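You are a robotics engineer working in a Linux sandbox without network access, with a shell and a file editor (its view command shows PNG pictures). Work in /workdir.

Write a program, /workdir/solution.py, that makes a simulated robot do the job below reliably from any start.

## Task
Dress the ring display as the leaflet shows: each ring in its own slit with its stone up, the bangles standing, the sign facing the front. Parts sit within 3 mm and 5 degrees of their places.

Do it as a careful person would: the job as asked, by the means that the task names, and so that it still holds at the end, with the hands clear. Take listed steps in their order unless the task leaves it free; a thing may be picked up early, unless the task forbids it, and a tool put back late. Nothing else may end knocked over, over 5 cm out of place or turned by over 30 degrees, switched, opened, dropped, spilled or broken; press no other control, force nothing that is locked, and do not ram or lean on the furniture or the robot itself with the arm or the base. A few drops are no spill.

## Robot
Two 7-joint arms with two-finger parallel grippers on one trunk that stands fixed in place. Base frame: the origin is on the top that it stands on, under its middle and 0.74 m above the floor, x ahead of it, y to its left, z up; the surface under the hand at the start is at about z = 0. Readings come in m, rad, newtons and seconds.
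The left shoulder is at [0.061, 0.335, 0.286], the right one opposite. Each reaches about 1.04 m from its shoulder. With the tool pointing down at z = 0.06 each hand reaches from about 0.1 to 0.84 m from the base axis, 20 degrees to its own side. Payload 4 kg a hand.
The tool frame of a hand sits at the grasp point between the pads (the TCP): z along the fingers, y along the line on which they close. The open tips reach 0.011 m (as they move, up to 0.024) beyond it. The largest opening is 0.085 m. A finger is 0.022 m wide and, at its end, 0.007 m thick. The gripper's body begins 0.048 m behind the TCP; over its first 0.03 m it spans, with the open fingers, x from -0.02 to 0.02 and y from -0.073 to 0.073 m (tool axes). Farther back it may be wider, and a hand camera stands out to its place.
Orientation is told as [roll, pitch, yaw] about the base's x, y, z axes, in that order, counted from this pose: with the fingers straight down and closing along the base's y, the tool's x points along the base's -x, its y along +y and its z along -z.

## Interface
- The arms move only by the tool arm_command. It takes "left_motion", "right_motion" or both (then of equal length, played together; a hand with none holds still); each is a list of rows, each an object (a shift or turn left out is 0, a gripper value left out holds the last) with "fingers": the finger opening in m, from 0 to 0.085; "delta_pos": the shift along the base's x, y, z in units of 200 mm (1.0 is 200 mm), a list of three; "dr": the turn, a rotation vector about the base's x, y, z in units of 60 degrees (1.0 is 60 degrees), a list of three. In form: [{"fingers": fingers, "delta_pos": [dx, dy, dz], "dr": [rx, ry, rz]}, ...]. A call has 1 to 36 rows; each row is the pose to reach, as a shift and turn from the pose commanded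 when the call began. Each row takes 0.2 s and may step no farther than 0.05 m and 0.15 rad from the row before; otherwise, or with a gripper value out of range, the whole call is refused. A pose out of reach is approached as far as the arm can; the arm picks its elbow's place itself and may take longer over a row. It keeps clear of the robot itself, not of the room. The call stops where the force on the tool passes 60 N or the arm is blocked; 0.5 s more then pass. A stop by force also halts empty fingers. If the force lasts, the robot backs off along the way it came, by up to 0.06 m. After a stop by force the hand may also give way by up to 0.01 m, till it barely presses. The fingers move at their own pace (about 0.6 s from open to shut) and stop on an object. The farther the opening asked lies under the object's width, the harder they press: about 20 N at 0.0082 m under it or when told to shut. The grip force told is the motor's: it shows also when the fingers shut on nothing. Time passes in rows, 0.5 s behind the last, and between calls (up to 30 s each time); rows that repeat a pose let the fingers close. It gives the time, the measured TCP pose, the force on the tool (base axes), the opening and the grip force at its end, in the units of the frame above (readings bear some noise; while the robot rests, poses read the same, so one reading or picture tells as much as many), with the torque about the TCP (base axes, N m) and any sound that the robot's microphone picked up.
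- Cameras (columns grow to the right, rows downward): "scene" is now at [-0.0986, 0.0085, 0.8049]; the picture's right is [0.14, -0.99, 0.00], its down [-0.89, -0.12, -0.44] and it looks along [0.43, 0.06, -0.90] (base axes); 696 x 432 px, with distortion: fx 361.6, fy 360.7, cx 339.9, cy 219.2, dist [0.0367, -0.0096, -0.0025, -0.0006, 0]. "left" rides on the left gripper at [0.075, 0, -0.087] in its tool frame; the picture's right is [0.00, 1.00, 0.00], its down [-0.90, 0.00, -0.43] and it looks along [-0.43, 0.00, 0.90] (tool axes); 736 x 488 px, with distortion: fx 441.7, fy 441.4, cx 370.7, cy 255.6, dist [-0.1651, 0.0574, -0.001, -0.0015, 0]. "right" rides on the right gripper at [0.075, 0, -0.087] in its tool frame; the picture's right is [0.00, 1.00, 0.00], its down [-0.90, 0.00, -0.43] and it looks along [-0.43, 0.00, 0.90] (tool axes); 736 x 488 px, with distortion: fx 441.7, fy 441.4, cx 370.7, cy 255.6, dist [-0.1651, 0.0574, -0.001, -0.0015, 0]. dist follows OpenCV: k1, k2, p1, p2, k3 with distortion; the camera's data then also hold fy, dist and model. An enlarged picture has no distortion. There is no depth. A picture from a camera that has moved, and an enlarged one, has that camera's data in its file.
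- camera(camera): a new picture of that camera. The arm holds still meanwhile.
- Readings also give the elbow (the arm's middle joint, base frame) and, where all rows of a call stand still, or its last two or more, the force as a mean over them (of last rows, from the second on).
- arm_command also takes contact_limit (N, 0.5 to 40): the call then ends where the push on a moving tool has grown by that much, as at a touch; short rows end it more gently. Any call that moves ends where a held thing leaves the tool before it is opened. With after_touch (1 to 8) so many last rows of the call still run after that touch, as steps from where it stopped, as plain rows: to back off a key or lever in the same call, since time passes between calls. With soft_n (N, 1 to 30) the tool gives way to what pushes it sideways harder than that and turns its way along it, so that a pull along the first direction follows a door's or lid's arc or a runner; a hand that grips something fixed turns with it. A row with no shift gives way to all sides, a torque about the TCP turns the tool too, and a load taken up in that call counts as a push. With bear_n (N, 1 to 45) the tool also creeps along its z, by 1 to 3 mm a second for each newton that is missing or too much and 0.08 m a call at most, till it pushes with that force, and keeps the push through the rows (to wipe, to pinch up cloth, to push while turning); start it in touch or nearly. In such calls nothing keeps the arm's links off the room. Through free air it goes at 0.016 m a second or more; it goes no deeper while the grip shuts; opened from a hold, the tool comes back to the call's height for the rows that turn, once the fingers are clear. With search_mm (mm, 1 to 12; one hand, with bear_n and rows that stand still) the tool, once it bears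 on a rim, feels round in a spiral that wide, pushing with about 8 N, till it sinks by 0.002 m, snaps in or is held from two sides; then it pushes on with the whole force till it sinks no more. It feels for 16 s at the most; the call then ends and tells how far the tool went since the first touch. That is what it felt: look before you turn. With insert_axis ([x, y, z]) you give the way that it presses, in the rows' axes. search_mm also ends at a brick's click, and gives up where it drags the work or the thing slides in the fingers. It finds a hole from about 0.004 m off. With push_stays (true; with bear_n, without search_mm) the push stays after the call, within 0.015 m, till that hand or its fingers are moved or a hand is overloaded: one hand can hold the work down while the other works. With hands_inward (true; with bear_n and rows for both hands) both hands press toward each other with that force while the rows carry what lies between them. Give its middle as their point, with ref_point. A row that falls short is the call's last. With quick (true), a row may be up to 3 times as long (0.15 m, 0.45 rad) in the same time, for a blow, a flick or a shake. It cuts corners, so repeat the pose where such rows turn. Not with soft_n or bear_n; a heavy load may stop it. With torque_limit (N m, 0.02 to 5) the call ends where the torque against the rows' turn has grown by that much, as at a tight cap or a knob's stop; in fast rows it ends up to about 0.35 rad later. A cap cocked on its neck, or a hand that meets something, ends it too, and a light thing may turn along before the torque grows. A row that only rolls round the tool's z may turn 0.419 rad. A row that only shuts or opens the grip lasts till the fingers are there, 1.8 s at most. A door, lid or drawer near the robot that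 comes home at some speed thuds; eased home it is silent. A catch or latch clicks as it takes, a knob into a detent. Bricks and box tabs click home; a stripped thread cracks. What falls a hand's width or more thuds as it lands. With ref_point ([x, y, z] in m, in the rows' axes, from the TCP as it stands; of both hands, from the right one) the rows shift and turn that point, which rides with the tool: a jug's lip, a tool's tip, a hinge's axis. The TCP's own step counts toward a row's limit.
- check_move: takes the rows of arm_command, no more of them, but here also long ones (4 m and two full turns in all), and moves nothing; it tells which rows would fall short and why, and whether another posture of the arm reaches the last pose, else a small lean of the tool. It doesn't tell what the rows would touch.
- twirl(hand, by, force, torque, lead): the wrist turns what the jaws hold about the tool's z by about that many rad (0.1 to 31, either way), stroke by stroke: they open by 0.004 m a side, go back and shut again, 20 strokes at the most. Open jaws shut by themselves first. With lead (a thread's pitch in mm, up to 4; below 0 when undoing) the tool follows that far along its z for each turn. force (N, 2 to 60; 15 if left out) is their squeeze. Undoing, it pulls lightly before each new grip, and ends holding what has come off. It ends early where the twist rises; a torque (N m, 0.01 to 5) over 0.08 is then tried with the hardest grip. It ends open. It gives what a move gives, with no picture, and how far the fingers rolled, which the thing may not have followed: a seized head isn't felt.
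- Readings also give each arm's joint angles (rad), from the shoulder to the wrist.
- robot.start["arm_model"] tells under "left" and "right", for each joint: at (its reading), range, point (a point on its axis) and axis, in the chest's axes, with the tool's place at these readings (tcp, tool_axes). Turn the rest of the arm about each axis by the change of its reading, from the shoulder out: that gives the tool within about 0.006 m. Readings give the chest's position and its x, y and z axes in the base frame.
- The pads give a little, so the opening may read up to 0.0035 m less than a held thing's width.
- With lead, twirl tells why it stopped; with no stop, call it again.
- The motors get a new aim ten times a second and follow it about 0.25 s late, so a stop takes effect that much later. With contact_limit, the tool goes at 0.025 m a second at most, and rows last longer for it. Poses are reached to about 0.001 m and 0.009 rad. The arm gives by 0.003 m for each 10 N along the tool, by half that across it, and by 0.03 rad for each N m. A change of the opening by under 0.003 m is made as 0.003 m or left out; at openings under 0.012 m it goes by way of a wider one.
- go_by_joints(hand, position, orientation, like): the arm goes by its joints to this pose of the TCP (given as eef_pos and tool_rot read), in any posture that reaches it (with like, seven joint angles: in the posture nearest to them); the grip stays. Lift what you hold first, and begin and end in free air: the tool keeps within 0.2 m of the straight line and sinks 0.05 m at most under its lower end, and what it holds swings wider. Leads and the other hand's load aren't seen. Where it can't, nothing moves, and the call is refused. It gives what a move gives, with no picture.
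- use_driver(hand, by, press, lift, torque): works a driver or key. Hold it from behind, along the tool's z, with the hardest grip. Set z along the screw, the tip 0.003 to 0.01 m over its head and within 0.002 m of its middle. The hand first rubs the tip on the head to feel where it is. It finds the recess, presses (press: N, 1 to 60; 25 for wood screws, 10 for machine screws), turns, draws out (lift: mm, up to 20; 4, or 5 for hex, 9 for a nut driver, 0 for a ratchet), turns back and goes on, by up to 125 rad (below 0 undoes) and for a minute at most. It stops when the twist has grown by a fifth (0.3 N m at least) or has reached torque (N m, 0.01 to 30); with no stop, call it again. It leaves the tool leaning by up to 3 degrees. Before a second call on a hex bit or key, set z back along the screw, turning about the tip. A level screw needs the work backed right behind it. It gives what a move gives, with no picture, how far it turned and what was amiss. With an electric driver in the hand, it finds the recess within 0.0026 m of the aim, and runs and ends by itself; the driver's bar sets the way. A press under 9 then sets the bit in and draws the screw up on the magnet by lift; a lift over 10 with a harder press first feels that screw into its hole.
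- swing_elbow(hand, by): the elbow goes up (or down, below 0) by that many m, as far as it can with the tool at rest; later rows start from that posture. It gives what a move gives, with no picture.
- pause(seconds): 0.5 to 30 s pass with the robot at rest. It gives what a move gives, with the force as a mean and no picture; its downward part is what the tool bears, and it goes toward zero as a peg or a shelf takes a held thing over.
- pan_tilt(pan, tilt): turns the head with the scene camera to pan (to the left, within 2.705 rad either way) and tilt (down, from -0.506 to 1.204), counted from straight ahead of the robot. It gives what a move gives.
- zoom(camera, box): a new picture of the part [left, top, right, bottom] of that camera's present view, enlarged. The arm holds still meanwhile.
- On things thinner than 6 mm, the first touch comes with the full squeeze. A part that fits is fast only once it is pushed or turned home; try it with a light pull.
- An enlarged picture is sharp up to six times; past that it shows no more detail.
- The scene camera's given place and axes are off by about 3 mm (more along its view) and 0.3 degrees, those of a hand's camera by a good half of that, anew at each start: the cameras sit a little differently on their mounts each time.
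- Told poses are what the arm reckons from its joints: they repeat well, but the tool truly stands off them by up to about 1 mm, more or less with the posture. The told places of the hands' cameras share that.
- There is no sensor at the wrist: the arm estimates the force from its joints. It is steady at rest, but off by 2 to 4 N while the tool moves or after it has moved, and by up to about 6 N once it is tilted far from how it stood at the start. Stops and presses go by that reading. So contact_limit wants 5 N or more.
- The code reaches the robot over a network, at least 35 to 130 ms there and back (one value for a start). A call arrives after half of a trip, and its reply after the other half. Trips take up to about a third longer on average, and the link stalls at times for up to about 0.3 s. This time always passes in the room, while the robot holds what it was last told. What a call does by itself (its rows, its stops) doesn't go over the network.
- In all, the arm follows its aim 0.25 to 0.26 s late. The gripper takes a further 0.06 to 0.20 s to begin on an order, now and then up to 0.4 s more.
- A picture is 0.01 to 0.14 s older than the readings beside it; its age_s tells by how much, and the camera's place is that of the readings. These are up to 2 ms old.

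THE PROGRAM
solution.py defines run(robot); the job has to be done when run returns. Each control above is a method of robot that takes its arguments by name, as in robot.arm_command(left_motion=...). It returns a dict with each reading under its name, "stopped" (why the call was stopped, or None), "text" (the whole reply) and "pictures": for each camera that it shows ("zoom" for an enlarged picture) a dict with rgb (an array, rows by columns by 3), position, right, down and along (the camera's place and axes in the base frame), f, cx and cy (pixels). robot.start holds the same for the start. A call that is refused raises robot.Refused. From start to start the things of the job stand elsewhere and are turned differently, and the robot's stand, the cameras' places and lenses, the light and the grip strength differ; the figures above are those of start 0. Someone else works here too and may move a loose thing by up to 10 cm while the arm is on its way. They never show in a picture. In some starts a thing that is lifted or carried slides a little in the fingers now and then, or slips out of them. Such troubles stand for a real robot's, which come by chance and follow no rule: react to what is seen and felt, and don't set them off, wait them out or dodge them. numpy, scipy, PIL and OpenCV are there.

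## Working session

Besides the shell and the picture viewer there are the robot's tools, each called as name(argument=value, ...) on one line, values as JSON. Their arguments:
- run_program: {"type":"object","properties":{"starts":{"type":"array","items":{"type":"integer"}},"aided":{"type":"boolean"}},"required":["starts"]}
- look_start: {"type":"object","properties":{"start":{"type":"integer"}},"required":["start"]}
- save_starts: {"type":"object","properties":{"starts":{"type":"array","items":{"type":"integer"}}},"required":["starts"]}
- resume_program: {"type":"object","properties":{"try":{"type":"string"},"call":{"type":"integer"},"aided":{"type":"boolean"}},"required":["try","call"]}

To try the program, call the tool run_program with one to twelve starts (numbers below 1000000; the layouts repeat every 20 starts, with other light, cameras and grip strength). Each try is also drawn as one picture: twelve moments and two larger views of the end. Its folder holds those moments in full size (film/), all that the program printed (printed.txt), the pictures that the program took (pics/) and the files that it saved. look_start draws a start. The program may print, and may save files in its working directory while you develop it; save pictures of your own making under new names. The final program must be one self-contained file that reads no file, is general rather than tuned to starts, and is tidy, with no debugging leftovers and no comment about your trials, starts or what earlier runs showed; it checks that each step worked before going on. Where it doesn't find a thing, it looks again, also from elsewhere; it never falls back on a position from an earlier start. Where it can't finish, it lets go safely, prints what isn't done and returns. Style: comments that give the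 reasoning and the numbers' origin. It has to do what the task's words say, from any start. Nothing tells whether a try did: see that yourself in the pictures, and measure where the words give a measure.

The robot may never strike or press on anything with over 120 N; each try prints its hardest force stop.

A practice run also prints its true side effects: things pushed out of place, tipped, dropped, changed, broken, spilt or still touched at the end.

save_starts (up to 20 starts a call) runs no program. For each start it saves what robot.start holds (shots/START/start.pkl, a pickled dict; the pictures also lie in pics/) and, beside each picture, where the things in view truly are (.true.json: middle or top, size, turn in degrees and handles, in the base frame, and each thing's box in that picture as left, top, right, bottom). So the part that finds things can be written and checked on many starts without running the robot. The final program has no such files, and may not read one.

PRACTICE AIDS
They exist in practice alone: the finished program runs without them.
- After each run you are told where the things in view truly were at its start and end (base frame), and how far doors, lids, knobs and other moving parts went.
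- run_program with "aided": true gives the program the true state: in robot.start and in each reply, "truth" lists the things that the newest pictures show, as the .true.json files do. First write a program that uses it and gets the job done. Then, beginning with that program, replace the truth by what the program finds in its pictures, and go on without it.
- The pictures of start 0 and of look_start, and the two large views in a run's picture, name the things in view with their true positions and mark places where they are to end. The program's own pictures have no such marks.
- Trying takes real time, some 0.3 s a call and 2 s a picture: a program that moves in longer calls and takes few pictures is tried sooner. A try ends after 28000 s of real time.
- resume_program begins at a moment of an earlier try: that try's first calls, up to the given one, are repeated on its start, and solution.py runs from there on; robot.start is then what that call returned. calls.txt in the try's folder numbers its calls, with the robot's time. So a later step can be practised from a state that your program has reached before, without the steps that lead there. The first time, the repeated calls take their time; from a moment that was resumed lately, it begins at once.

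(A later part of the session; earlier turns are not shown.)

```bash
    def see_load(self, arm, view):
        """Measure how the part lies in the fingers. They fix it sideways, but it can slide and swing."""
        part, axes = arm.load, arm.pose[:3, :3]
        pivot = apply(inv(arm.hold), (tip(arm.gap) - 3) * Z[None])[0]

        def near(guesses, slide, tilt, tries):
            return fit(part.shape, [view], guesses, (slide, 0.3, slide), np.array([4, tilt, 2]) * DEG,
                       (), tries, axes, pivot)

        close, wide = near(part.pose, 1, 2, 24), near(part.pose, 5, 10, 90)
        found = wide if wide.score > close.score + 0.04 else close
        if found.quality < part.kind.least:
            slid = [nudged(part.pose @ pose(pivot), axes @ (x, 0, 3), axes @ Y * tilt * DEG) @ pose(-pivot)
                    for x in np.array([-0.4, 0, 0.4]) * part.shape.radius for tilt in range(-60, 61, 20)]
            found = max(found, near(slid, 5, 10, 126), key=lambda one: one.score)
        if found.quality < 0.8 * part.kind.least:
            raise Trouble(f"the {part.name} is not to be seen between the fingers")
        arm.hold, part.pose = inv(arm.pose) @ found.pose, found.pose

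    def bring(self, arm, at):
        """Carry the load to a pose and measure it there. Returns the view."""
        tool = at @ inv(arm.hold)
        self.travel(arm, tool @ pose((0, 5, -10)))
        earlier = arm.look()
        arm.go(tool, 5, TOUCH)
        view = self.look(arm)
        # What has kept its place in the picture moves with the hand.
        self.see_load(arm, view.keeping(steady(view, earlier)))
        return view

    def survey(self):
        for arm in self.arms:
            self.park(arm)
        self.table.survey()

    def find(self, part):
        """Survey the table; if the part does not show, go over the table with a hand's camera."""
        self.survey()
        last = HUB if part.last is None else part.last[:2, 3]
        spots = sorted(grid((220, 400), range(-450, 451, 180), [0])[:, :2], key=lambda spot: norm(spot - last))
        for spot in [last] + spots:
            if part.pose is None:
                self.search_from(*spot)
        if part.pose is None:
            part.tries += PATIENCE - 2
            raise Trouble(f"the {part.name} is not to be found")

    def search_from(self, x, y):
        tools = pose((x, y, 170), np.arange(8)[:, None] * np.pi / 4 * Z) @ DOWN
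        costs = np.array([arm.effort(tools) + 2 * arm.parked for arm in self.arms])
        costs[:, hand_room(tools, OPEN, self.table.obstacles()) < 5] = np.inf
        if np.isfinite(costs).any():
            which, tool = np.unravel_index(costs.argmin(), costs.shape)
            arm = self.arms[which]
            self.park(self.other(arm))
            arm.fingers(OPEN)
            self.travel(arm, tools[tool])
            view = overhead([self.look(arm)], (x - 220, y - 220, x + 220, y + 220), 20, 0.7)
            self.table.blank_neighbours(view)
            self.table.search(view)

    # ---- handling

    def check_room(self, arm, part, tool, gap):
        if hand_room(tool[None], gap, self.obstacles(arm, part))[0] < 0.3:
            arm.failed.append(tool)
            raise Trouble(f"no room for the fingers at the {part.name}")

    def approach(self, arm, part, grip):
        """Come up to the part in two steps, measuring it at each. Returns the grip as it suits the part then."""
        gap = opening(part.pose @ grip.tool, grip.width, self.obstacles(arm, part))
        arm.fingers(gap)
        # How far the tool has to stand back for the fingertips to be clear of the part.
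        outline = np.vstack([corners(solid) for solid in part.shape.solids])
        clear = min(tip(gap) - apply(inv(grip.tool), outline)[:, 2].min(), 25) + 5
        self.travel(arm, part.pose @ grip.tool @ pose(-(clear + 28) * Z))
        views = [self.look(arm)]
        self.see(arm, part, views, 3, 7 * DEG)
        if not part.done:
            tool = part.pose @ self.table.suited(part, grip).tool
            if apart(tool, arm.aim)[1] > 20 * DEG:
                raise Trouble(f"the {part.name} lies otherwise than it seemed to")
            self.check_room(arm, part, tool, gap)
            arm.go(tool @ pose(-clear * Z), 15)
            self.see(arm, part, views + [arm.look()], 1, 3 * DEG)
        return self.table.suited(part, grip)

    def grasp(self, arm, part, grip):
        tool, gap = part.pose @ grip.tool, arm.gap
        # The fingertips swing forward as they shut.
        swing_out = tip(grip.width) - tip(gap)
        touched = arm.go(tool @ pose((swing_out + 2.5) * grip.flat * Z), 2, TOUCH)
        if touched and (inv(arm.pose) @ tool)[2, 3] > 1.5:
            arm.failed.append(tool)
            arm.go(arm.aim @ pose(-25 * Z), 10)
            raise Trouble(f"the fingers met something on their way to the {part.name}")
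        if touched or grip.flat:
            arm.go(arm.aim @ pose(((inv(arm.aim) @ arm.pose)[2, 3] - swing_out - 0.5) * Z))
        arm.fingers(0)
        if not max(grip.width - 3.5, 0.8) < arm.gap < grip.width + 2:
            arm.failed.append(tool)
            arm.fingers(gap)
            arm.go(arm.aim @ pose(-25 * Z), 10)
            raise Trouble(f"the fingers did not shut on the {part.name} as they should")
        # The fingers centre the part and square it to themselves.
        hold = inv(arm.pose) @ part.pose
        arm.hold = nudged(hold, (inv(grip.tool) - hold)[1, 3] * Y, swing(hold[:3, :3] @ grip.tool[:3, 1], Y))
        arm.load, arm.shut_at = part, arm.gap

    def take(self, part, plan):
        """Take the part and lift it: slowly out of its slot, then above whatever may lie about."""
        arm = plan.arm
        self.park(self.other(arm))
        grip = self.approach(arm, part, plan.grip)
        if not part.done:
            self.grasp(arm, part, grip)
            part.tries += 1
            lowest = apply(part.pose, corners(part.shape.bounds))[:, 2].min()
            arm.go(nudged(arm.aim, 14 * Z), 4)
            arm.go(nudged(arm.aim, max(30 - lowest, 8) * Z), 15)

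    def release(self, arm):
        gap = opening(arm.pose, arm.gap + 1, self.obstacles(arm))
        arm.load = None
        arm.fingers(max(gap, 13))
        arm.go(arm.aim @ pose(-30 * Z), 10)

    def put(self, plan):
        """Bring the load into the place, let it go and see how it sits."""
        arm, part, place = plan.arm, plan.arm.load, plan.place
        turn = inv(nudged(place.pose, place.drop * Z)) @ plan.goal

        def above(height):
            return nudged(place.pose @ turn, height * Z)

        view = self.bring(arm, above(place.depth + 12))
        self.see_host(arm, place.host, view)
        distance, angle = apart(above(place.depth + 12), part.pose)
        if distance > 5 or angle > 7 * DEG:
            raise Trouble(f"the {part.name} has slid in the fingers")
        self.check_room(arm, part, above(place.drop) @ inv(arm.hold), arm.gap + 4)
        arm.go(above(place.depth + 4) @ inv(arm.hold), 5)
        arm.go(above(place.drop or -3) @ inv(arm.hold), 1.5, TOUCH)
        if part.pose[2, 3] > above(place.drop + 2.2)[2, 3]:
            arm.go(above(place.depth + 12) @ inv(arm.hold), 5)
            raise Trouble(f"the {part.name} did not go in")
        self.release(arm)
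        part.pose = nudged(part.pose, -place.drop * Z)
        view = self.look(arm)
        self.see_host(arm, place.host, view)
        self.see(arm, part, [view], 1.2, 3 * DEG)

    def hand_over(self, plan):
        giver, taker, part = plan.arm, self.other(plan.arm), plan.arm.load
        self.bring(giver, plan.goal)
        self.grasp(taker, part, self.approach(taker, part, plan.next_grip))
        self.release(giver)
        self.park(giver)

    def set_down(self, arm):
        """Lower the load, however it hangs, onto open felt until it touches, and let it go."""
        part = arm.load
        with suppress(Trouble):
            self.park(self.other(arm))
            self.travel(arm, *[nudged(arm.aim, spot + (part.shape.radius + 15) * Z - part.pose[:3, 3], turn * DEG * Z)
                               for turn in (0, 40, -40) for spot in self.planner.open_spots(part)])
        with suppress(Trouble):
            arm.go(nudged(arm.aim, -part.pose[2, 3] * Z), 3, TOUCH)
        if arm.load:
            self.release(arm)
        part.lose()

    # ---- the whole

    def held(self):
        return [arm.load for arm in self.arms if arm.load]

    def next_part(self):
        """The part in hand, else the first of the leaflet's that can be got on with."""
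        waiting = [part for part in self.table.parts if not part.done and part.tries < ROUNDS * PATIENCE
                   and (part.pose is None or self.table.ready(part))]
        return min(self.held() or waiting, key=lambda part: part.tries // PATIENCE, default=None)

    def step(self, part):
        """Do the next thing for a part, from whatever state it is in."""
        holders = [arm for arm in self.arms if arm.load is part]
        if holders and self.fumbles >= 5:
            self.set_down(holders[0])
        elif holders:
            plan = self.planner.plan(part)
            self.park(self.other(plan.arm))
            (self.put if plan.place else self.hand_over)(plan)
        elif part.pose is None:
            self.find(part)
        else:
            self.take(part, self.planner.plan(part))

    def work(self):
        while part := self.next_part():
            try:
                self.step(part)
            except Trouble as trouble:
                print(f"Trying again: {trouble}.")
                part.tries += 1
                self.fumbles += 1
            if not self.held():
                self.fumbles = 0

    def insist(self, action, *arguments):
        """Try an action a few times over. Returns whether it worked."""
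        for _ in range(4):
            try:
                action(*arguments)
                return True
            except Trouble as trouble:
                print(f"Trying again: {trouble}.")
        return False

    def run(self):
        if self.insist(self.survey) and all(self.insist(self.calibrate, arm) for arm in self.arms):
            # A survey with the hands clear tells whether everything has stayed where it was put.
            for _ in range(4):
                self.work()
                if self.insist(self.survey) and not self.next_part():
                    break
        undone = [part.name for part in self.table.parts if not part.done]
        print(f"Not done: {', '.join(undone)}." if undone else "The display is dressed.")


def run(robot):
    Job(robot).run()
E
python - <<'E'
def sub(f,a,b):
    s=open(f).read(); assert a in s,(f,a); open(f,'w').write(s.replace(a,b,1))
sub('src/00_head.py',"import itertools\n","import itertools\nfrom contextlib import suppress\n")
f='src/70_table.py'
sub(f,'''    def lying(self, part):
        """The pose nearest to the part's own in which it would lie at rest on the ground."""''','''    def lying(self, part, at):
        """The pose nearest to `at` in which the part would lie at rest on the ground."""''')
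sub(f,"rests[:, 2, :3] @ part.pose[:3, :3].T","rests[:, 2, :3] @ at[:3, :3].T")
sub(f,"self.ground(part.pose[:3, 3] + 3 * Z)","self.ground(at[:3, 3] + 3 * Z)")
sub(f,"nudged(part.pose, (height - part.pose[2, 3]) * Z, swing(ups[rest], Z))","nudged(at, (height - at[2, 3]) * Z, swing(ups[rest], Z))")
f='dev/hook.py'
s=open(f).read()
s=s.replace("s.log = [('start', {}, robot.start)]; s.t = 0","s.t = 0; s.n = 0; s.truth = None; s.f = open('log.pkls', 'wb'); s.add(('start', {}, robot.start))\n    def add(s, x): _pk.dump(x, s.f); s.n += 1")
s=s.replace("s.log.append(","s.add(").replace("len(_REC.log) - 1","_REC.n - 1")
s=s.replace("            q = dict(r); s.t","            if name == 'camera': s.truth = r.get('truth')\n            q = dict(r); s.t")
s=s.replace("tr = next((r['truth'] for n, k, r in _REC.log[::-1] if n == 'camera' and 'truth' in r), None)","tr = _REC.truth")
s=s.replace("_REC.log = [('start', {}, _REC.start)]; globals()['_BASE'] += 3","_REC.f = open('log.pkls', 'wb'); _REC.n = 0; _REC.add(('start', {}, _REC.start)); globals()['_BASE'] += 3")
s=s.replace("if 'replay' not in vars(robot): _pk.dump(_REC.log, open('log.pkl', 'wb')); _pk.dump","_REC.f.close(); _pk.dump")
a=s.index("_wrap(Job, 'see', before"); b=s.index("_wrap(Job, 'release'")
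s=s[:a]+'''def _mine(p, n=3):
    k = [f for f in _FITS[-n:] if f.pose is p.pose]
    return ' / '.join(('*' if f.pose is p.pose else '') + 'q%.2f c%.2f s%.2f' % (f.quality, f.coverage, f.score) for f in _FITS[-n:])
_wrap(Job, 'see', before=lambda s, *a: len(_FITS), after=lambda s, r, b, arm, p, vs, *a: '  see %s %s %s m%.2f %s%s %s' % (p.name, _sh(p.pose), _mine(p, len(_FITS) - b), max(p.match(v, p.pose) for v in vs), 'DONE ' * p.done, _rel(p), _tr(p)))
_wrap(Job, 'see_host', before=lambda s, arm, h, v: h.pose, after=lambda s, r, b, arm, h, v: '  host d %s %s' % (_sh(inv(b) @ h.pose), _q()) if h is not s.table.stand else None)
_wrap(Job, 'see_load', before=lambda s, arm, v: (arm.hold, len(_FITS)), after=lambda s, r, b, arm, v: '  load d %s %s %s' % (_sh(inv(b[0]) @ arm.hold), _mine(arm.load, len(_FITS) - b[1]), _rel(arm.load)) + _tr(arm.load))
_wrap(Job, 'grasp', before=lambda s, arm, p, g: p.pose @ g.tool, after=lambda s, r, b, arm, p, g: '  grasp gap %.1f err %s' % (arm.gap, _sh(inv(b) @ arm.pose)))
_wrap(Job, 'set_down', before=lambda s, a: 'SET DOWN'); _wrap(Job, 'search_from', after=lambda s, r, b, x, y: 'SEARCHED %.0f %.0f lost %s' % (x, y, [p.name for p in s.table.parts if p.pose is None]))
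'''+s[b:]
s=s.replace("_wrap(Table, 'survey', after=lambda s, r, b: 'SURVEY ' + _sh(s.stand.pose) + ' ' + '; '.join('%s %s' % (p.name, _sh(p.pose)) for p in s.parts if not p.checked))","_wrap(Table, 'survey', before=lambda s: [p.pose for p in s.parts], after=lambda s, r, b: 'SURVEY ' + _sh(s.stand.pose) + ' ' + '; '.join('%s %s' % (p.name, _sh(p.pose)) for p, o in zip(s.parts, b) if p.pose is None or p.pose is not o))")
s=s.replace("'  lose %s %s' % (s.name, _q() if _FITS else ''))","'  lose %s %s' % (s.name, ' / '.join('q%.2f c%.2f v%.2f' % (f.quality, f.coverage, f.variety) for f in _FITS[-2:])))")
s=s.replace("'bias mount calibrated parked","'bias mount parked").replace("'pose checked last missed troubles trim'","'pose done last missed tries'").replace("if k in ('white',)","if k in ()")
s=s.replace("    _wrap(Job, '__init__', after=","    Job.insist = (lambda f: lambda s, a, *r: True if (a.__name__ == 'calibrate' or not getattr(s, 'began', 0) and not setattr(s, 'began', 1)) else f(s, a, *r))(Job.insist)\n    _wrap(Job, '__init__', after=")
open(f,'w').write(s)
f='dev/lib.py'
sub(f,"    L=pickle.load(open(glob.glob(f'/workdir/runs/{run}/log.pkl')[0],'rb'))\n","""    f=open(glob.glob(f'/workdir/runs/{run}/log.pkl*')[0],'rb'); L=pickle.load(f)
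    if isinstance(L,tuple):
        L=[L]
        try:
            while 1: L.append(pickle.load(f))
        except Exception: pass
""")
sub('dev/t18.py',"        if pl.place is p.place: break","        if pl.place is p.place: p.done=True; break")
E
dev/mk.sh -; cd dev; time python t18.py 24 25 34 2>&1 | cut -c1-170
```

```text
1880 solution.py
24
   frame right w45 c0.0 [ 233   89   38    1    0 -180] [ 257  -18   50    0    0 -180] 0.0s
   frame right w45 c0.0 [185 210  38   0   0 -48] [ 257  -85   50    0    0 -180] 0.0s
   pad right w39 c0.0 [342 243  43   0   0 -60] [ 257  -18   61    0    0 -180] 0.0s
   pad right w39 c0.0 [ 385   94   43    0    1 -105] [ 257  -85   61    0    0 -180] 0.0s
   orange ring left w12 c0.0 [ 246 -287   60   -2   -1 -179] [ 221  -18   77    0    0 -180] 0.0s
   red ring right w12 c1.0 [ 280 -352   60   -1  -15  179] [247 -18  78   0 -12   0] 0.0s
   pink ring NONE
   pearl ring left w10 c0.0 [ 217 -350   61    2    0  180] [ 284  -18   78    0    0 -180] 0.0s
   black ring left w12 c0.0 [ 217 -287   60   -1    1  179] [ 221  -85   77    0    0 -180] 0.0s
   purple ring left w12 c3.0 [ 246 -348   60   10   -1  180] [252 -89  77  10   0   0] 0.0s
   green ring left w12 c0.0 [ 274 -287   60   -2   -1 -180] [273 -85  77   0   0   0] 0.0s
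   blue ring left w12 c3.0 [ 189 -349   59    6    1 -177] [294 -89  77  10   0   0] 0.0s
   block right w70 c1.0 [ 354 -411   38    0  -12  -90] [ 257 -168   50    0  -12  -90] 0.0s
   gold bangle right w6 c0.0 [ 372 -306   85    1    0  -90] [ 241 -161  104    0  -12  -90] 0.0s
   silver bangle right w6 c0.0 [ 335 -295   84   -1  -15  -89] [ 273 -167  104    0   -3  -90] 0.0s
   sign right w3 c0.0 [391 -62  90  -5   1 -89] [ 323 -169  106    0    0  -90] 0.0s
25
   blue ring left w21 c0.0 [ 197 -323   33    0    0  138] [360  88 172   0 -42 -90] 0.1s HANDOVER
       right w12 c0.0 [360  43 182  -1  42 -92] [291  17  77   0   0   0] 0.0s
34
   green ring NONE
real	0m48.388s
user	0m48.446s
sys	0m0.374s
```

```bash
cd /workdir; ls; ls src dev runs | head -120; wc -l src/*; cat dev/mk.sh
```

```text
__pycache__
dev
pics
runs
shots
solution.py
src
start0
v
dev:
base.py
cam4.npy
collect1.py
ev.sh
g1.py
g2.py
g3.py
g4.py
g5.py
geo.py
hook.py
lib.py
lm.py
mk.sh
mont.py
ring012.pkl
t1.py
t10.py
t11.py
t12.py
t13.py
t14.py
t15.py
t16.py
t17.py
t18.py
t19.py
t2.py
t20.py
t21.py
t22.py
t23.py
t24.py
t25.py
t26.py
t27.py
t28.py
t29.py
t3.py
t30.py
t31.py
t32.py
t33.py
t34.py
t4.py
t5.py
t6.py
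t7.py
t8.py
t9.py
world24.pkl
world34.pkl
x1.py

runs:
002_start1
003_start0
004_start0
005_start0
006_start20
007_start0
008_start0
009_start24
010_start24
010_start25
010_start29
010_start31
010_start34
010_start38
011_start0
012_start0
013_start0
014_start0
015_start0
016_start0
017_start0
018_start0
019_start0
020_start0
021_start0

src:
00_head.py
10_geometry.py
20_shapes.py
30_vision.py
40_gripper.py
50_arm.py
60_parts.py
70_table.py
80_planner.py
90_job.py
   28 src/00_head.py
  119 src/10_geometry.py
  150 src/20_shapes.py
  342 src/30_vision.py
   56 src/40_gripper.py
  216 src/50_arm.py
  204 src/60_parts.py
  190 src/70_table.py
  127 src/80_planner.py
  348 src/90_job.py
 1780 total
#!/bin/bash
# mk.sh [extra.py|-] [run call]  builds solution.py with the recorder (and a saved state); mk.sh final builds the plain file
cd /workdir
if [ "$1" = final ]; then cat src/[0-9]*.py > solution.py; else
 cat src/[0-9]*.py > solution.py
 [ -n "$1" -a "$1" != - ] && cat $1 >> solution.py
 [ -n "$2" ] && python - $2 $3 >> solution.py <<'P'
import sys,pickle,glob,base64
b,S=pickle.load(open(glob.glob(f'/workdir/runs/{sys.argv[1]}*/states.pkl')[0],'rb')); c=int(sys.argv[2])
if c not in S: print(list(S),file=sys.stderr)
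print('\n_RESUME, _BASE = %r, %d'%(base64.b64encode(pickle.dumps(S[c])),c))
P
 cat dev/hook.py >> solution.py
fi
python -m py_compile solution.py && wc -l solution.py
```

```bash
cd /workdir; cat src/00_head.py src/10_geometry.py src/20_shapes.py
```

```text
"""Dress the ring display as its leaflet shows.

Lengths are in mm and angles in rad. A pose is a 4x4 matrix into the base frame.

Every thing is found by fitting a model of its edges to the pictures: first in the
scene camera's, then in those of the hand that takes it. A held part is measured
again, together with its place, just before it goes in, and checked afterwards.
"""
import itertools
from contextlib import suppress
from dataclasses import dataclass, field, replace
from functools import cached_property

import cv2
import numpy as np
from numpy.lib.stride_tricks import sliding_window_view
from numpy.linalg import inv, norm
from scipy.spatial import KDTree
from scipy.spatial.transform import Rotation

DEG = np.pi / 180
X, Y, Z = np.eye(3)


class Trouble(Exception):
    """A step did not work out; the job decides whether to try again."""


# ---------------------------------------------------------------- geometry

def pose(shift=(0, 0, 0), turn=(0, 0, 0)):
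    """A pose from a shift and a rotation vector; both may be stacks."""
    shift, turn = np.broadcast_arrays(np.array(shift, float), np.array(turn, float))
    matrix = np.zeros(shift.shape[:-1] + (4, 4))
    matrix[..., :3, :3] = Rotation.from_rotvec(turn.copy()).as_matrix()
    matrix[..., :3, 3] = shift
    matrix[..., 3, 3] = 1
    return matrix


def apply(matrix, points):
    """Points (n x 3) moved by one pose or by each of a stack."""
    return points @ np.swapaxes(matrix[..., :3, :3], -1, -2) + matrix[..., None, :3, 3]


def rotvec(matrix):
    return Rotation.from_matrix(matrix[..., :3, :3]).as_rotvec()


def nudged(matrix, shift=(0, 0, 0), turn=(0, 0, 0)):
    """The pose shifted, and turned about its own origin, in the base's axes."""
    result = pose(shift, turn) @ matrix
    result[..., :3, 3] = matrix[..., :3, 3] + shift
    return result


def apart(a, b):
    """Distance and angle between two poses."""
    return norm(a[..., :3, 3] - b[..., :3, 3], axis=-1), norm(rotvec(inv(a) @ b), axis=-1)


def unit(vector):
    return vector / (norm(vector, axis=-1, keepdims=True) + 1e-12)


def angle_between(a, b):
    return np.arctan2(norm(np.cross(a, b), axis=-1), np.sum(a * b, -1))


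def swing(a, b):
    """The shortest turn that takes direction a to direction b."""
    return unit(np.cross(a, b)) * angle_between(a, b)


def box(x, y, z):
    """A box from its three spans; a single number is a half span about zero."""
    return np.array([span if np.ndim(span) else (-span, span) for span in (x, y, z)], float).T


def grid(xs, ys, zs):
    return np.array(list(itertools.product(xs, ys, zs)), float)


def corners(a_box):
    return grid(*a_box.T)


def carved(solid, hollow):
    """The slabs that are left of a box round a hollow."""
    if (np.minimum(solid[1], hollow[1]) <= np.maximum(solid[0], hollow[0])).any():
        return [solid]
    slabs, core = [], solid.copy()
    for axis, side in itertools.product((2, 1, 0), (0, 1)):
        slab = core.copy()
        slab[1 - side, axis] = hollow[side, axis]
        if slab[1, axis] > slab[0, axis]:
            slabs.append(slab)
            core[side, axis] = hollow[side, axis]
    return slabs


def ray_spans(starts, ways, boxes):
    """How far along each ray it enters and leaves each box."""
    scale = 1 / np.where(abs(ways) < 1e-9, 1e-9, ways)[..., None, :]
    low, high = ((boxes[:, side] - starts[..., None, :]) * scale for side in (0, 1))
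    return np.minimum(low, high).max(-1), np.maximum(low, high).min(-1)


def placed_boxes(poses, boxes):
    """Boxes that ride on poses, as rows: middle, three axes, half sizes."""
    middles = apply(poses, boxes.mean(1))
    axes = np.swapaxes(poses[..., None, :3, :3], -1, -2)
    rows = np.zeros(middles.shape[:-1] + (5, 3))
    rows[..., 0, :], rows[..., 1:4, :], rows[..., 4, :] = middles, axes, (boxes[:, 1] - boxes[:, 0]) / 2
    return rows


def separation(a, b):
    """The gap between pairs of placed boxes along their best separating axis."""
    crossed = np.cross(a[:, 1:4, None], b[:, None, 1:4]).reshape(-1, 9, 3)
    axes = unit(np.concatenate([a[:, 1:4], b[:, 1:4], crossed], 1))
    gaps = abs(axes @ (a[:, 0] - b[:, 0])[..., None])
    for rows in (a, b):
        gaps = gaps - abs(axes @ np.swapaxes(rows[:, 1:4], 1, 2)) @ rows[:, 4, :, None]
    return np.where(norm(axes, axis=2) > 0.5, gaps[..., 0], -np.inf).max(1)


def clearance(moving, fixed, ample=30):
    """The least gap, up to `ample`, between each set of moving boxes and the fixed ones."""
    def extent(rows):
        return np.einsum("...ij,...i->...j", abs(rows[..., 1:4, :]), rows[..., 4, :])

    rough = abs(moving[:, :, None, 0] - fixed[:, 0]) - extent(moving)[:, :, None] - extent(fixed)
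    which, one, other = np.nonzero(rough.max(-1) < ample)
    least = np.full(len(moving), float(ample))
    np.minimum.at(least, which, separation(moving[which, one], fixed[other]))
    return least


def between(a, b, step=45, turn=0.13):
    """Poses on the straight way from a to b, without a, in steps no longer than given."""
    distance, angle = apart(a, b)
    count = int(max(distance / step, angle / turn)) + 1
    share = np.arange(1, count + 1)[:, None] / count
    return nudged(a, share * (b - a)[:3, 3], share * rotvec(b @ inv(a)))


# ---------------------------------------------------------------- shapes

class Shape:
    """A thing's edges, for finding it, and its solid boxes, for keeping clear of it.

    An edge point has a place, a direction and, where the edge is the outline of a
    rounded rod, the two half axes of the rod's section and the side that it lies on.
    The tinted points are those whose colour tells the thing from others of its shape.
    """

    def __init__(self, edges, solids, pockets=(), opaque=None, tinted=()):
        self.edges, self.tinted = np.vstack(edges), np.reshape(tinted, (-1, 3))
        self.points, self.tangents, self.axis_a, self.axis_b = np.split(self.edges, 4, axis=1)
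        self.pockets = np.reshape(pockets, (-1, 2, 3))
        self.opaque = np.reshape(solids if opaque is None else opaque, (-1, 2, 3))
        # A recess takes a finger, and light. A slot is too narrow for either.
        self.recesses = self.pockets[np.ptp(self.pockets, axis=1)[:, :2].min(1) > 22]
        for recess in self.recesses:
            solids = [slab for solid in solids for slab in carved(solid, recess)]
        self.solids = np.array(solids)
        self.bounds = np.array([self.solids[:, 0].min(0), self.solids[:, 1].max(0)])
        self.radius = norm(corners(self.bounds), axis=1).max()

    def outline(self, eyes):
        """The edge points as seen from each eye, and the normals of their planes of sight."""
        planes = unit(np.cross(self.tangents, self.points - eyes))
        a, b = (np.sum(planes * axis, -1, keepdims=True) for axis in (self.axis_a, self.axis_b))
        return self.points + (a * self.axis_a + b * self.axis_b) / (np.hypot(a, b) + 1e-9), planes

    def hides(self, points, eyes, own=False):
        """Which points the shape covers from the eyes. What stands in a slot is lost in its shadow."""
        if not len(self.opaque):
            return np.zeros(points.shape[:-1], bool)
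        ways = unit(eyes - points)
        free = np.zeros(points.shape[:-1] + (1,))
        hollows = self.pockets if own else self.recesses
        if len(hollows):
            enter, leave = ray_spans(points, ways, hollows + [[-0.2], [0.2]])
            free = np.where((enter <= 0) & (leave > 0), leave, 0).max(-1, keepdims=True)
        enter, leave = ray_spans(points, ways, self.opaque + ([[0.15], [-0.15]] if own else 0))
        return (leave > np.maximum(enter, free)).any(-1)


def line(a, b, spacing, rod=0):
    """Edge points along a straight edge, or along the left-hand outline of a rod of that radius."""
    a, b = np.array(a, float), np.array(b, float)
    count = max(round(norm(b - a) / spacing), 2)
    along = unit(b - a)
    first = unit(np.cross(along, Z if abs(along[2]) < 0.9 else X))
    points = a + (b - a) * (np.arange(count)[:, None] + 0.5) / count
    return np.hstack([points, np.tile([*along, *rod * first, *rod * np.cross(along, first)], (count, 1))])


def rim(a_box, spacing, level=1):
    """The four edges round a box's top, or with level 0 round its bottom."""
    (x0, y0, _), (x1, y1, _) = a_box
    ring = [(x, y, a_box[level, 2]) for x, y in ((x0, y0), (x1, y0), (x1, y1), (x0, y1), (x0, y0))]
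    return np.vstack([line(a, b, spacing) for a, b in zip(ring, ring[1:])])


def box_edges(a_box, spacing):
    uprights = [line((x, y, a_box[0, 2]), (x, y, a_box[1, 2]), spacing)
                for x in a_box[:, 0] for y in a_box[:, 1]]
    # The foot is often lost in its own shadow, so it gets fewer points.
    return np.vstack([rim(a_box, spacing), rim(a_box, 2 * spacing, 0)] + uprights)


def hoop(centre, normal, radius, count, radial, axial, sides=(1, -1)):
    """Both outlines of a round band whose section has these half widths."""
    first = unit(np.cross(normal, Y))
    angles = np.linspace(0, 2 * np.pi, count, endpoint=False)[:, None]
    out = np.cos(angles) * first + np.sin(angles) * np.cross(normal, first)
    return np.vstack([np.hstack([centre + radius * out, side * np.cross(normal, out), radial * out,
                                 np.tile(axial * normal, (count, 1))]) for side in sides])


def slotted(body, slots, spacing, lined=False, tinted=()):
    """A box with slots in its top. A lined slot has a rolled lip along either side."""
    edges = [box_edges(body, spacing)] + [rim(slot, spacing) for slot in slots]
    for (x0, y0, _), (x1, y1, top) in slots if lined else ():
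        edges += [line((x1 - 2, y0 + 2, top - 1.4), (x1 - 2, y1 - 2, top - 1.4), 0.7 * spacing, 1),
                  line((x0 + 2, y1 - 2, top - 1.4), (x0 + 2, y0 + 2, top - 1.4), 0.7 * spacing, 1)]
    return Shape(edges, [body], slots, tinted=tinted)


def joined(*shapes):
    return Shape([shape.edges for shape in shapes], np.vstack([shape.opaque for shape in shapes]),
                 np.vstack([shape.pockets for shape in shapes]))


def row_of(xs, x, y, z):
    return np.array([box(x, y, z) + (centre, 0, 0) for centre in xs])


# All sizes were measured in close pictures of the things. As a part sits on the deck,
# its x points to the back and its z up.
SLITS = (-31.5, -10.5, 10.5, 31.5)
BANGLE_SLOTS = (-16, 16)
FRAME_HOLLOW = box(46.8, 20.3, (-5.5, 9.1))
FRAME = Shape([box_edges(box(48.9, 22.35, (-9.5, 9.1)), 6), rim(FRAME_HOLLOW, 6), rim(FRAME_HOLLOW, 8, 0)],
              [box(48.9, 22.35, (-9.5, 9.1))], [FRAME_HOLLOW], tinted=grid((-25, 0, 25), (-8, 0, 8), [-5.5]))
PAD = slotted(box(46, 19.5, 9), row_of(SLITS, 5.25, 12.6, (-2, 9)), 6, True, grid((-41, 0, 41), (-14, 0, 14), [9]))
BLOCK = slotted(box(35, 29, 13), row_of(BANGLE_SLOTS, 6.6, 26.1, (-2, 13)), 6, True, grid((-29, 0, 29), (-18, 0, 18), [13]))
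CARD = box(1.5, 35, 37.5)
SIGN = Shape([box_edges(CARD, 4), line((-1.5, -31.4, 33.9), (-1.5, 31.4, 33.9), 4)]     # the printed border
             + [line((-1.5, y, -25), (-1.5, y, 33.9), 4) for y in (-31.4, 31.4)], [CARD],
             tinted=grid([-1.5], (-25, 0, 25), (-18, 29)))
BANGLE = Shape([hoop(0, X, 29.7, 70, 1, 3)], [box(3, 30.7, 13), box(3, 23, 23), box(3, 13, 30.7)],
               opaque=(), tinted=hoop(0, X, 30, 24, 0, 0, (1,))[:, :3])
BAND = hoop(0, X, 9.4, 32, 0.85, 1.3)
BAND_BOXES = [box(1.6, 10.3, 5), box(1.6, 8, 8), box(1.6, 5, 10.3)]
RING = Shape([BAND, hoop(13.2 * Z, Z, 5, 30, 0.8, 0.9, (-1,)), hoop(13.9 * Z, Z, 4.65, 22, 0, 0, (1,))],
             BAND_BOXES + [box(5.7, 5.7, (11, 16.6))],
             opaque=[box(3.7, 1.5, (11.5, 13.6)), box(1.5, 3.7, (11.5, 13.6)), box(2.8, 2.8, (11.5, 13.6))],
             tinted=np.vstack([hoop(15.8 * Z, Z, 1.4, 5, 0, 0, (1,)), hoop(14.8 * Z, Z, 3.3, 10, 0, 0, (1,))])[:, :3])
PEARL_RING = Shape([BAND] + [hoop(13.9 * Z, normal, 0, 16, 4.8, 4.8, (1,)) for normal in (X, Z)],
                   BAND_BOXES + [box(4.8, 4.8, (9.1, 18.7))], opaque=[box(2.5, 2.5, (11.4, 16.4))],
                   tinted=hoop(15 * Z, Z, 1.8, 7, 0, 0, (1,))[:, :3])

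# The deck and the holders stand fixed on a felt board. The origin is the middle of the deck's top.
DECK_TOP, FELT = 24.1, -15.6
FRAME_RECESSES = [box(50, 23.5, (-5, 0)) + (-14, y, 0) for y in (83, 16)]
BLOCK_RECESS = box(36, 30, (-5, 0)) + (-14, -68, 0)
RECESSES = FRAME_RECESSES + [BLOCK_RECESS]
SOCKET = np.array([52, -68, 0])
DECK = joined(Shape([box_edges(box(75, 125, (FELT, 0)), 12)]
                    + [rim(recess, 8, level) for recess in RECESSES for level in (0, 1)],
                    [box(75, 125, (FELT, 0))], RECESSES),
              slotted(box(8, 42, (0, 11)) + SOCKET, [box(2.05, 35.85, (1, 11)) + SOCKET], 7))
BOARD = box((-100, 140), 350, (-DECK_TOP, FELT))
RING_HOLDERS, HOLDER_SLITS = np.array([(-35, -185, 0), (-35, -250, 0)]), (-42, -14, 14, 42)
BANGLE_HOLDER, HOLDER_SLOTS = np.array([82, -205, 0]), (-19, 19)
SIGN_HOLDER = np.array([115, 40, 0])
STAND = joined(DECK,
               Shape([rim(BOARD - Z, 20), rim(box((-94, 134), 344, (FELT, FELT)), 20)], [BOARD]),
               *[slotted(box(56, 18, (FELT, 0)) + holder, row_of(HOLDER_SLITS, 5.5, 12.7, (-11, 0)) + holder, 14)
                 for holder in RING_HOLDERS],
               slotted(box(38, 30, (FELT, 2)) + BANGLE_HOLDER,
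                       row_of(HOLDER_SLOTS, 5.75, 26.1, (-12, 2)) + BANGLE_HOLDER, 14),
               slotted(box(8, 42, (FELT, -5.5)) + SIGN_HOLDER, [box(2.05, 35.85, (-15, -5.5)) + SIGN_HOLDER], 14))

# Two more things to keep clear of: the leaflet, known by the grid of its panels, and a basket.
LEAFLET = Shape([line((0, -202, z), (0, 202, z), 12) for z in (7.6, 95, 183, 271)]
                + [line((0, y, 0), (0, y, 271), 12) for y in (-210, -202, 0, 202, 210)]
                + [line((0, -210, 0), (0, 210, 0), 12)], [box((0, 60), 212, (0, 303))], opaque=())
BASKET = Shape([line((-110, side * y, z), (110, side * y, z), 10) for side in (1, -1) for y, z in ((117, 84), (113, 0))]
               + [line((side * x, -90, z), (side * x, 90, z), 10) for side in (1, -1) for x, z in ((142, 84), (137, 0))],
               [box(146, 121, (0, 95))], opaque=[box(132, 108, (0, 80))])
```

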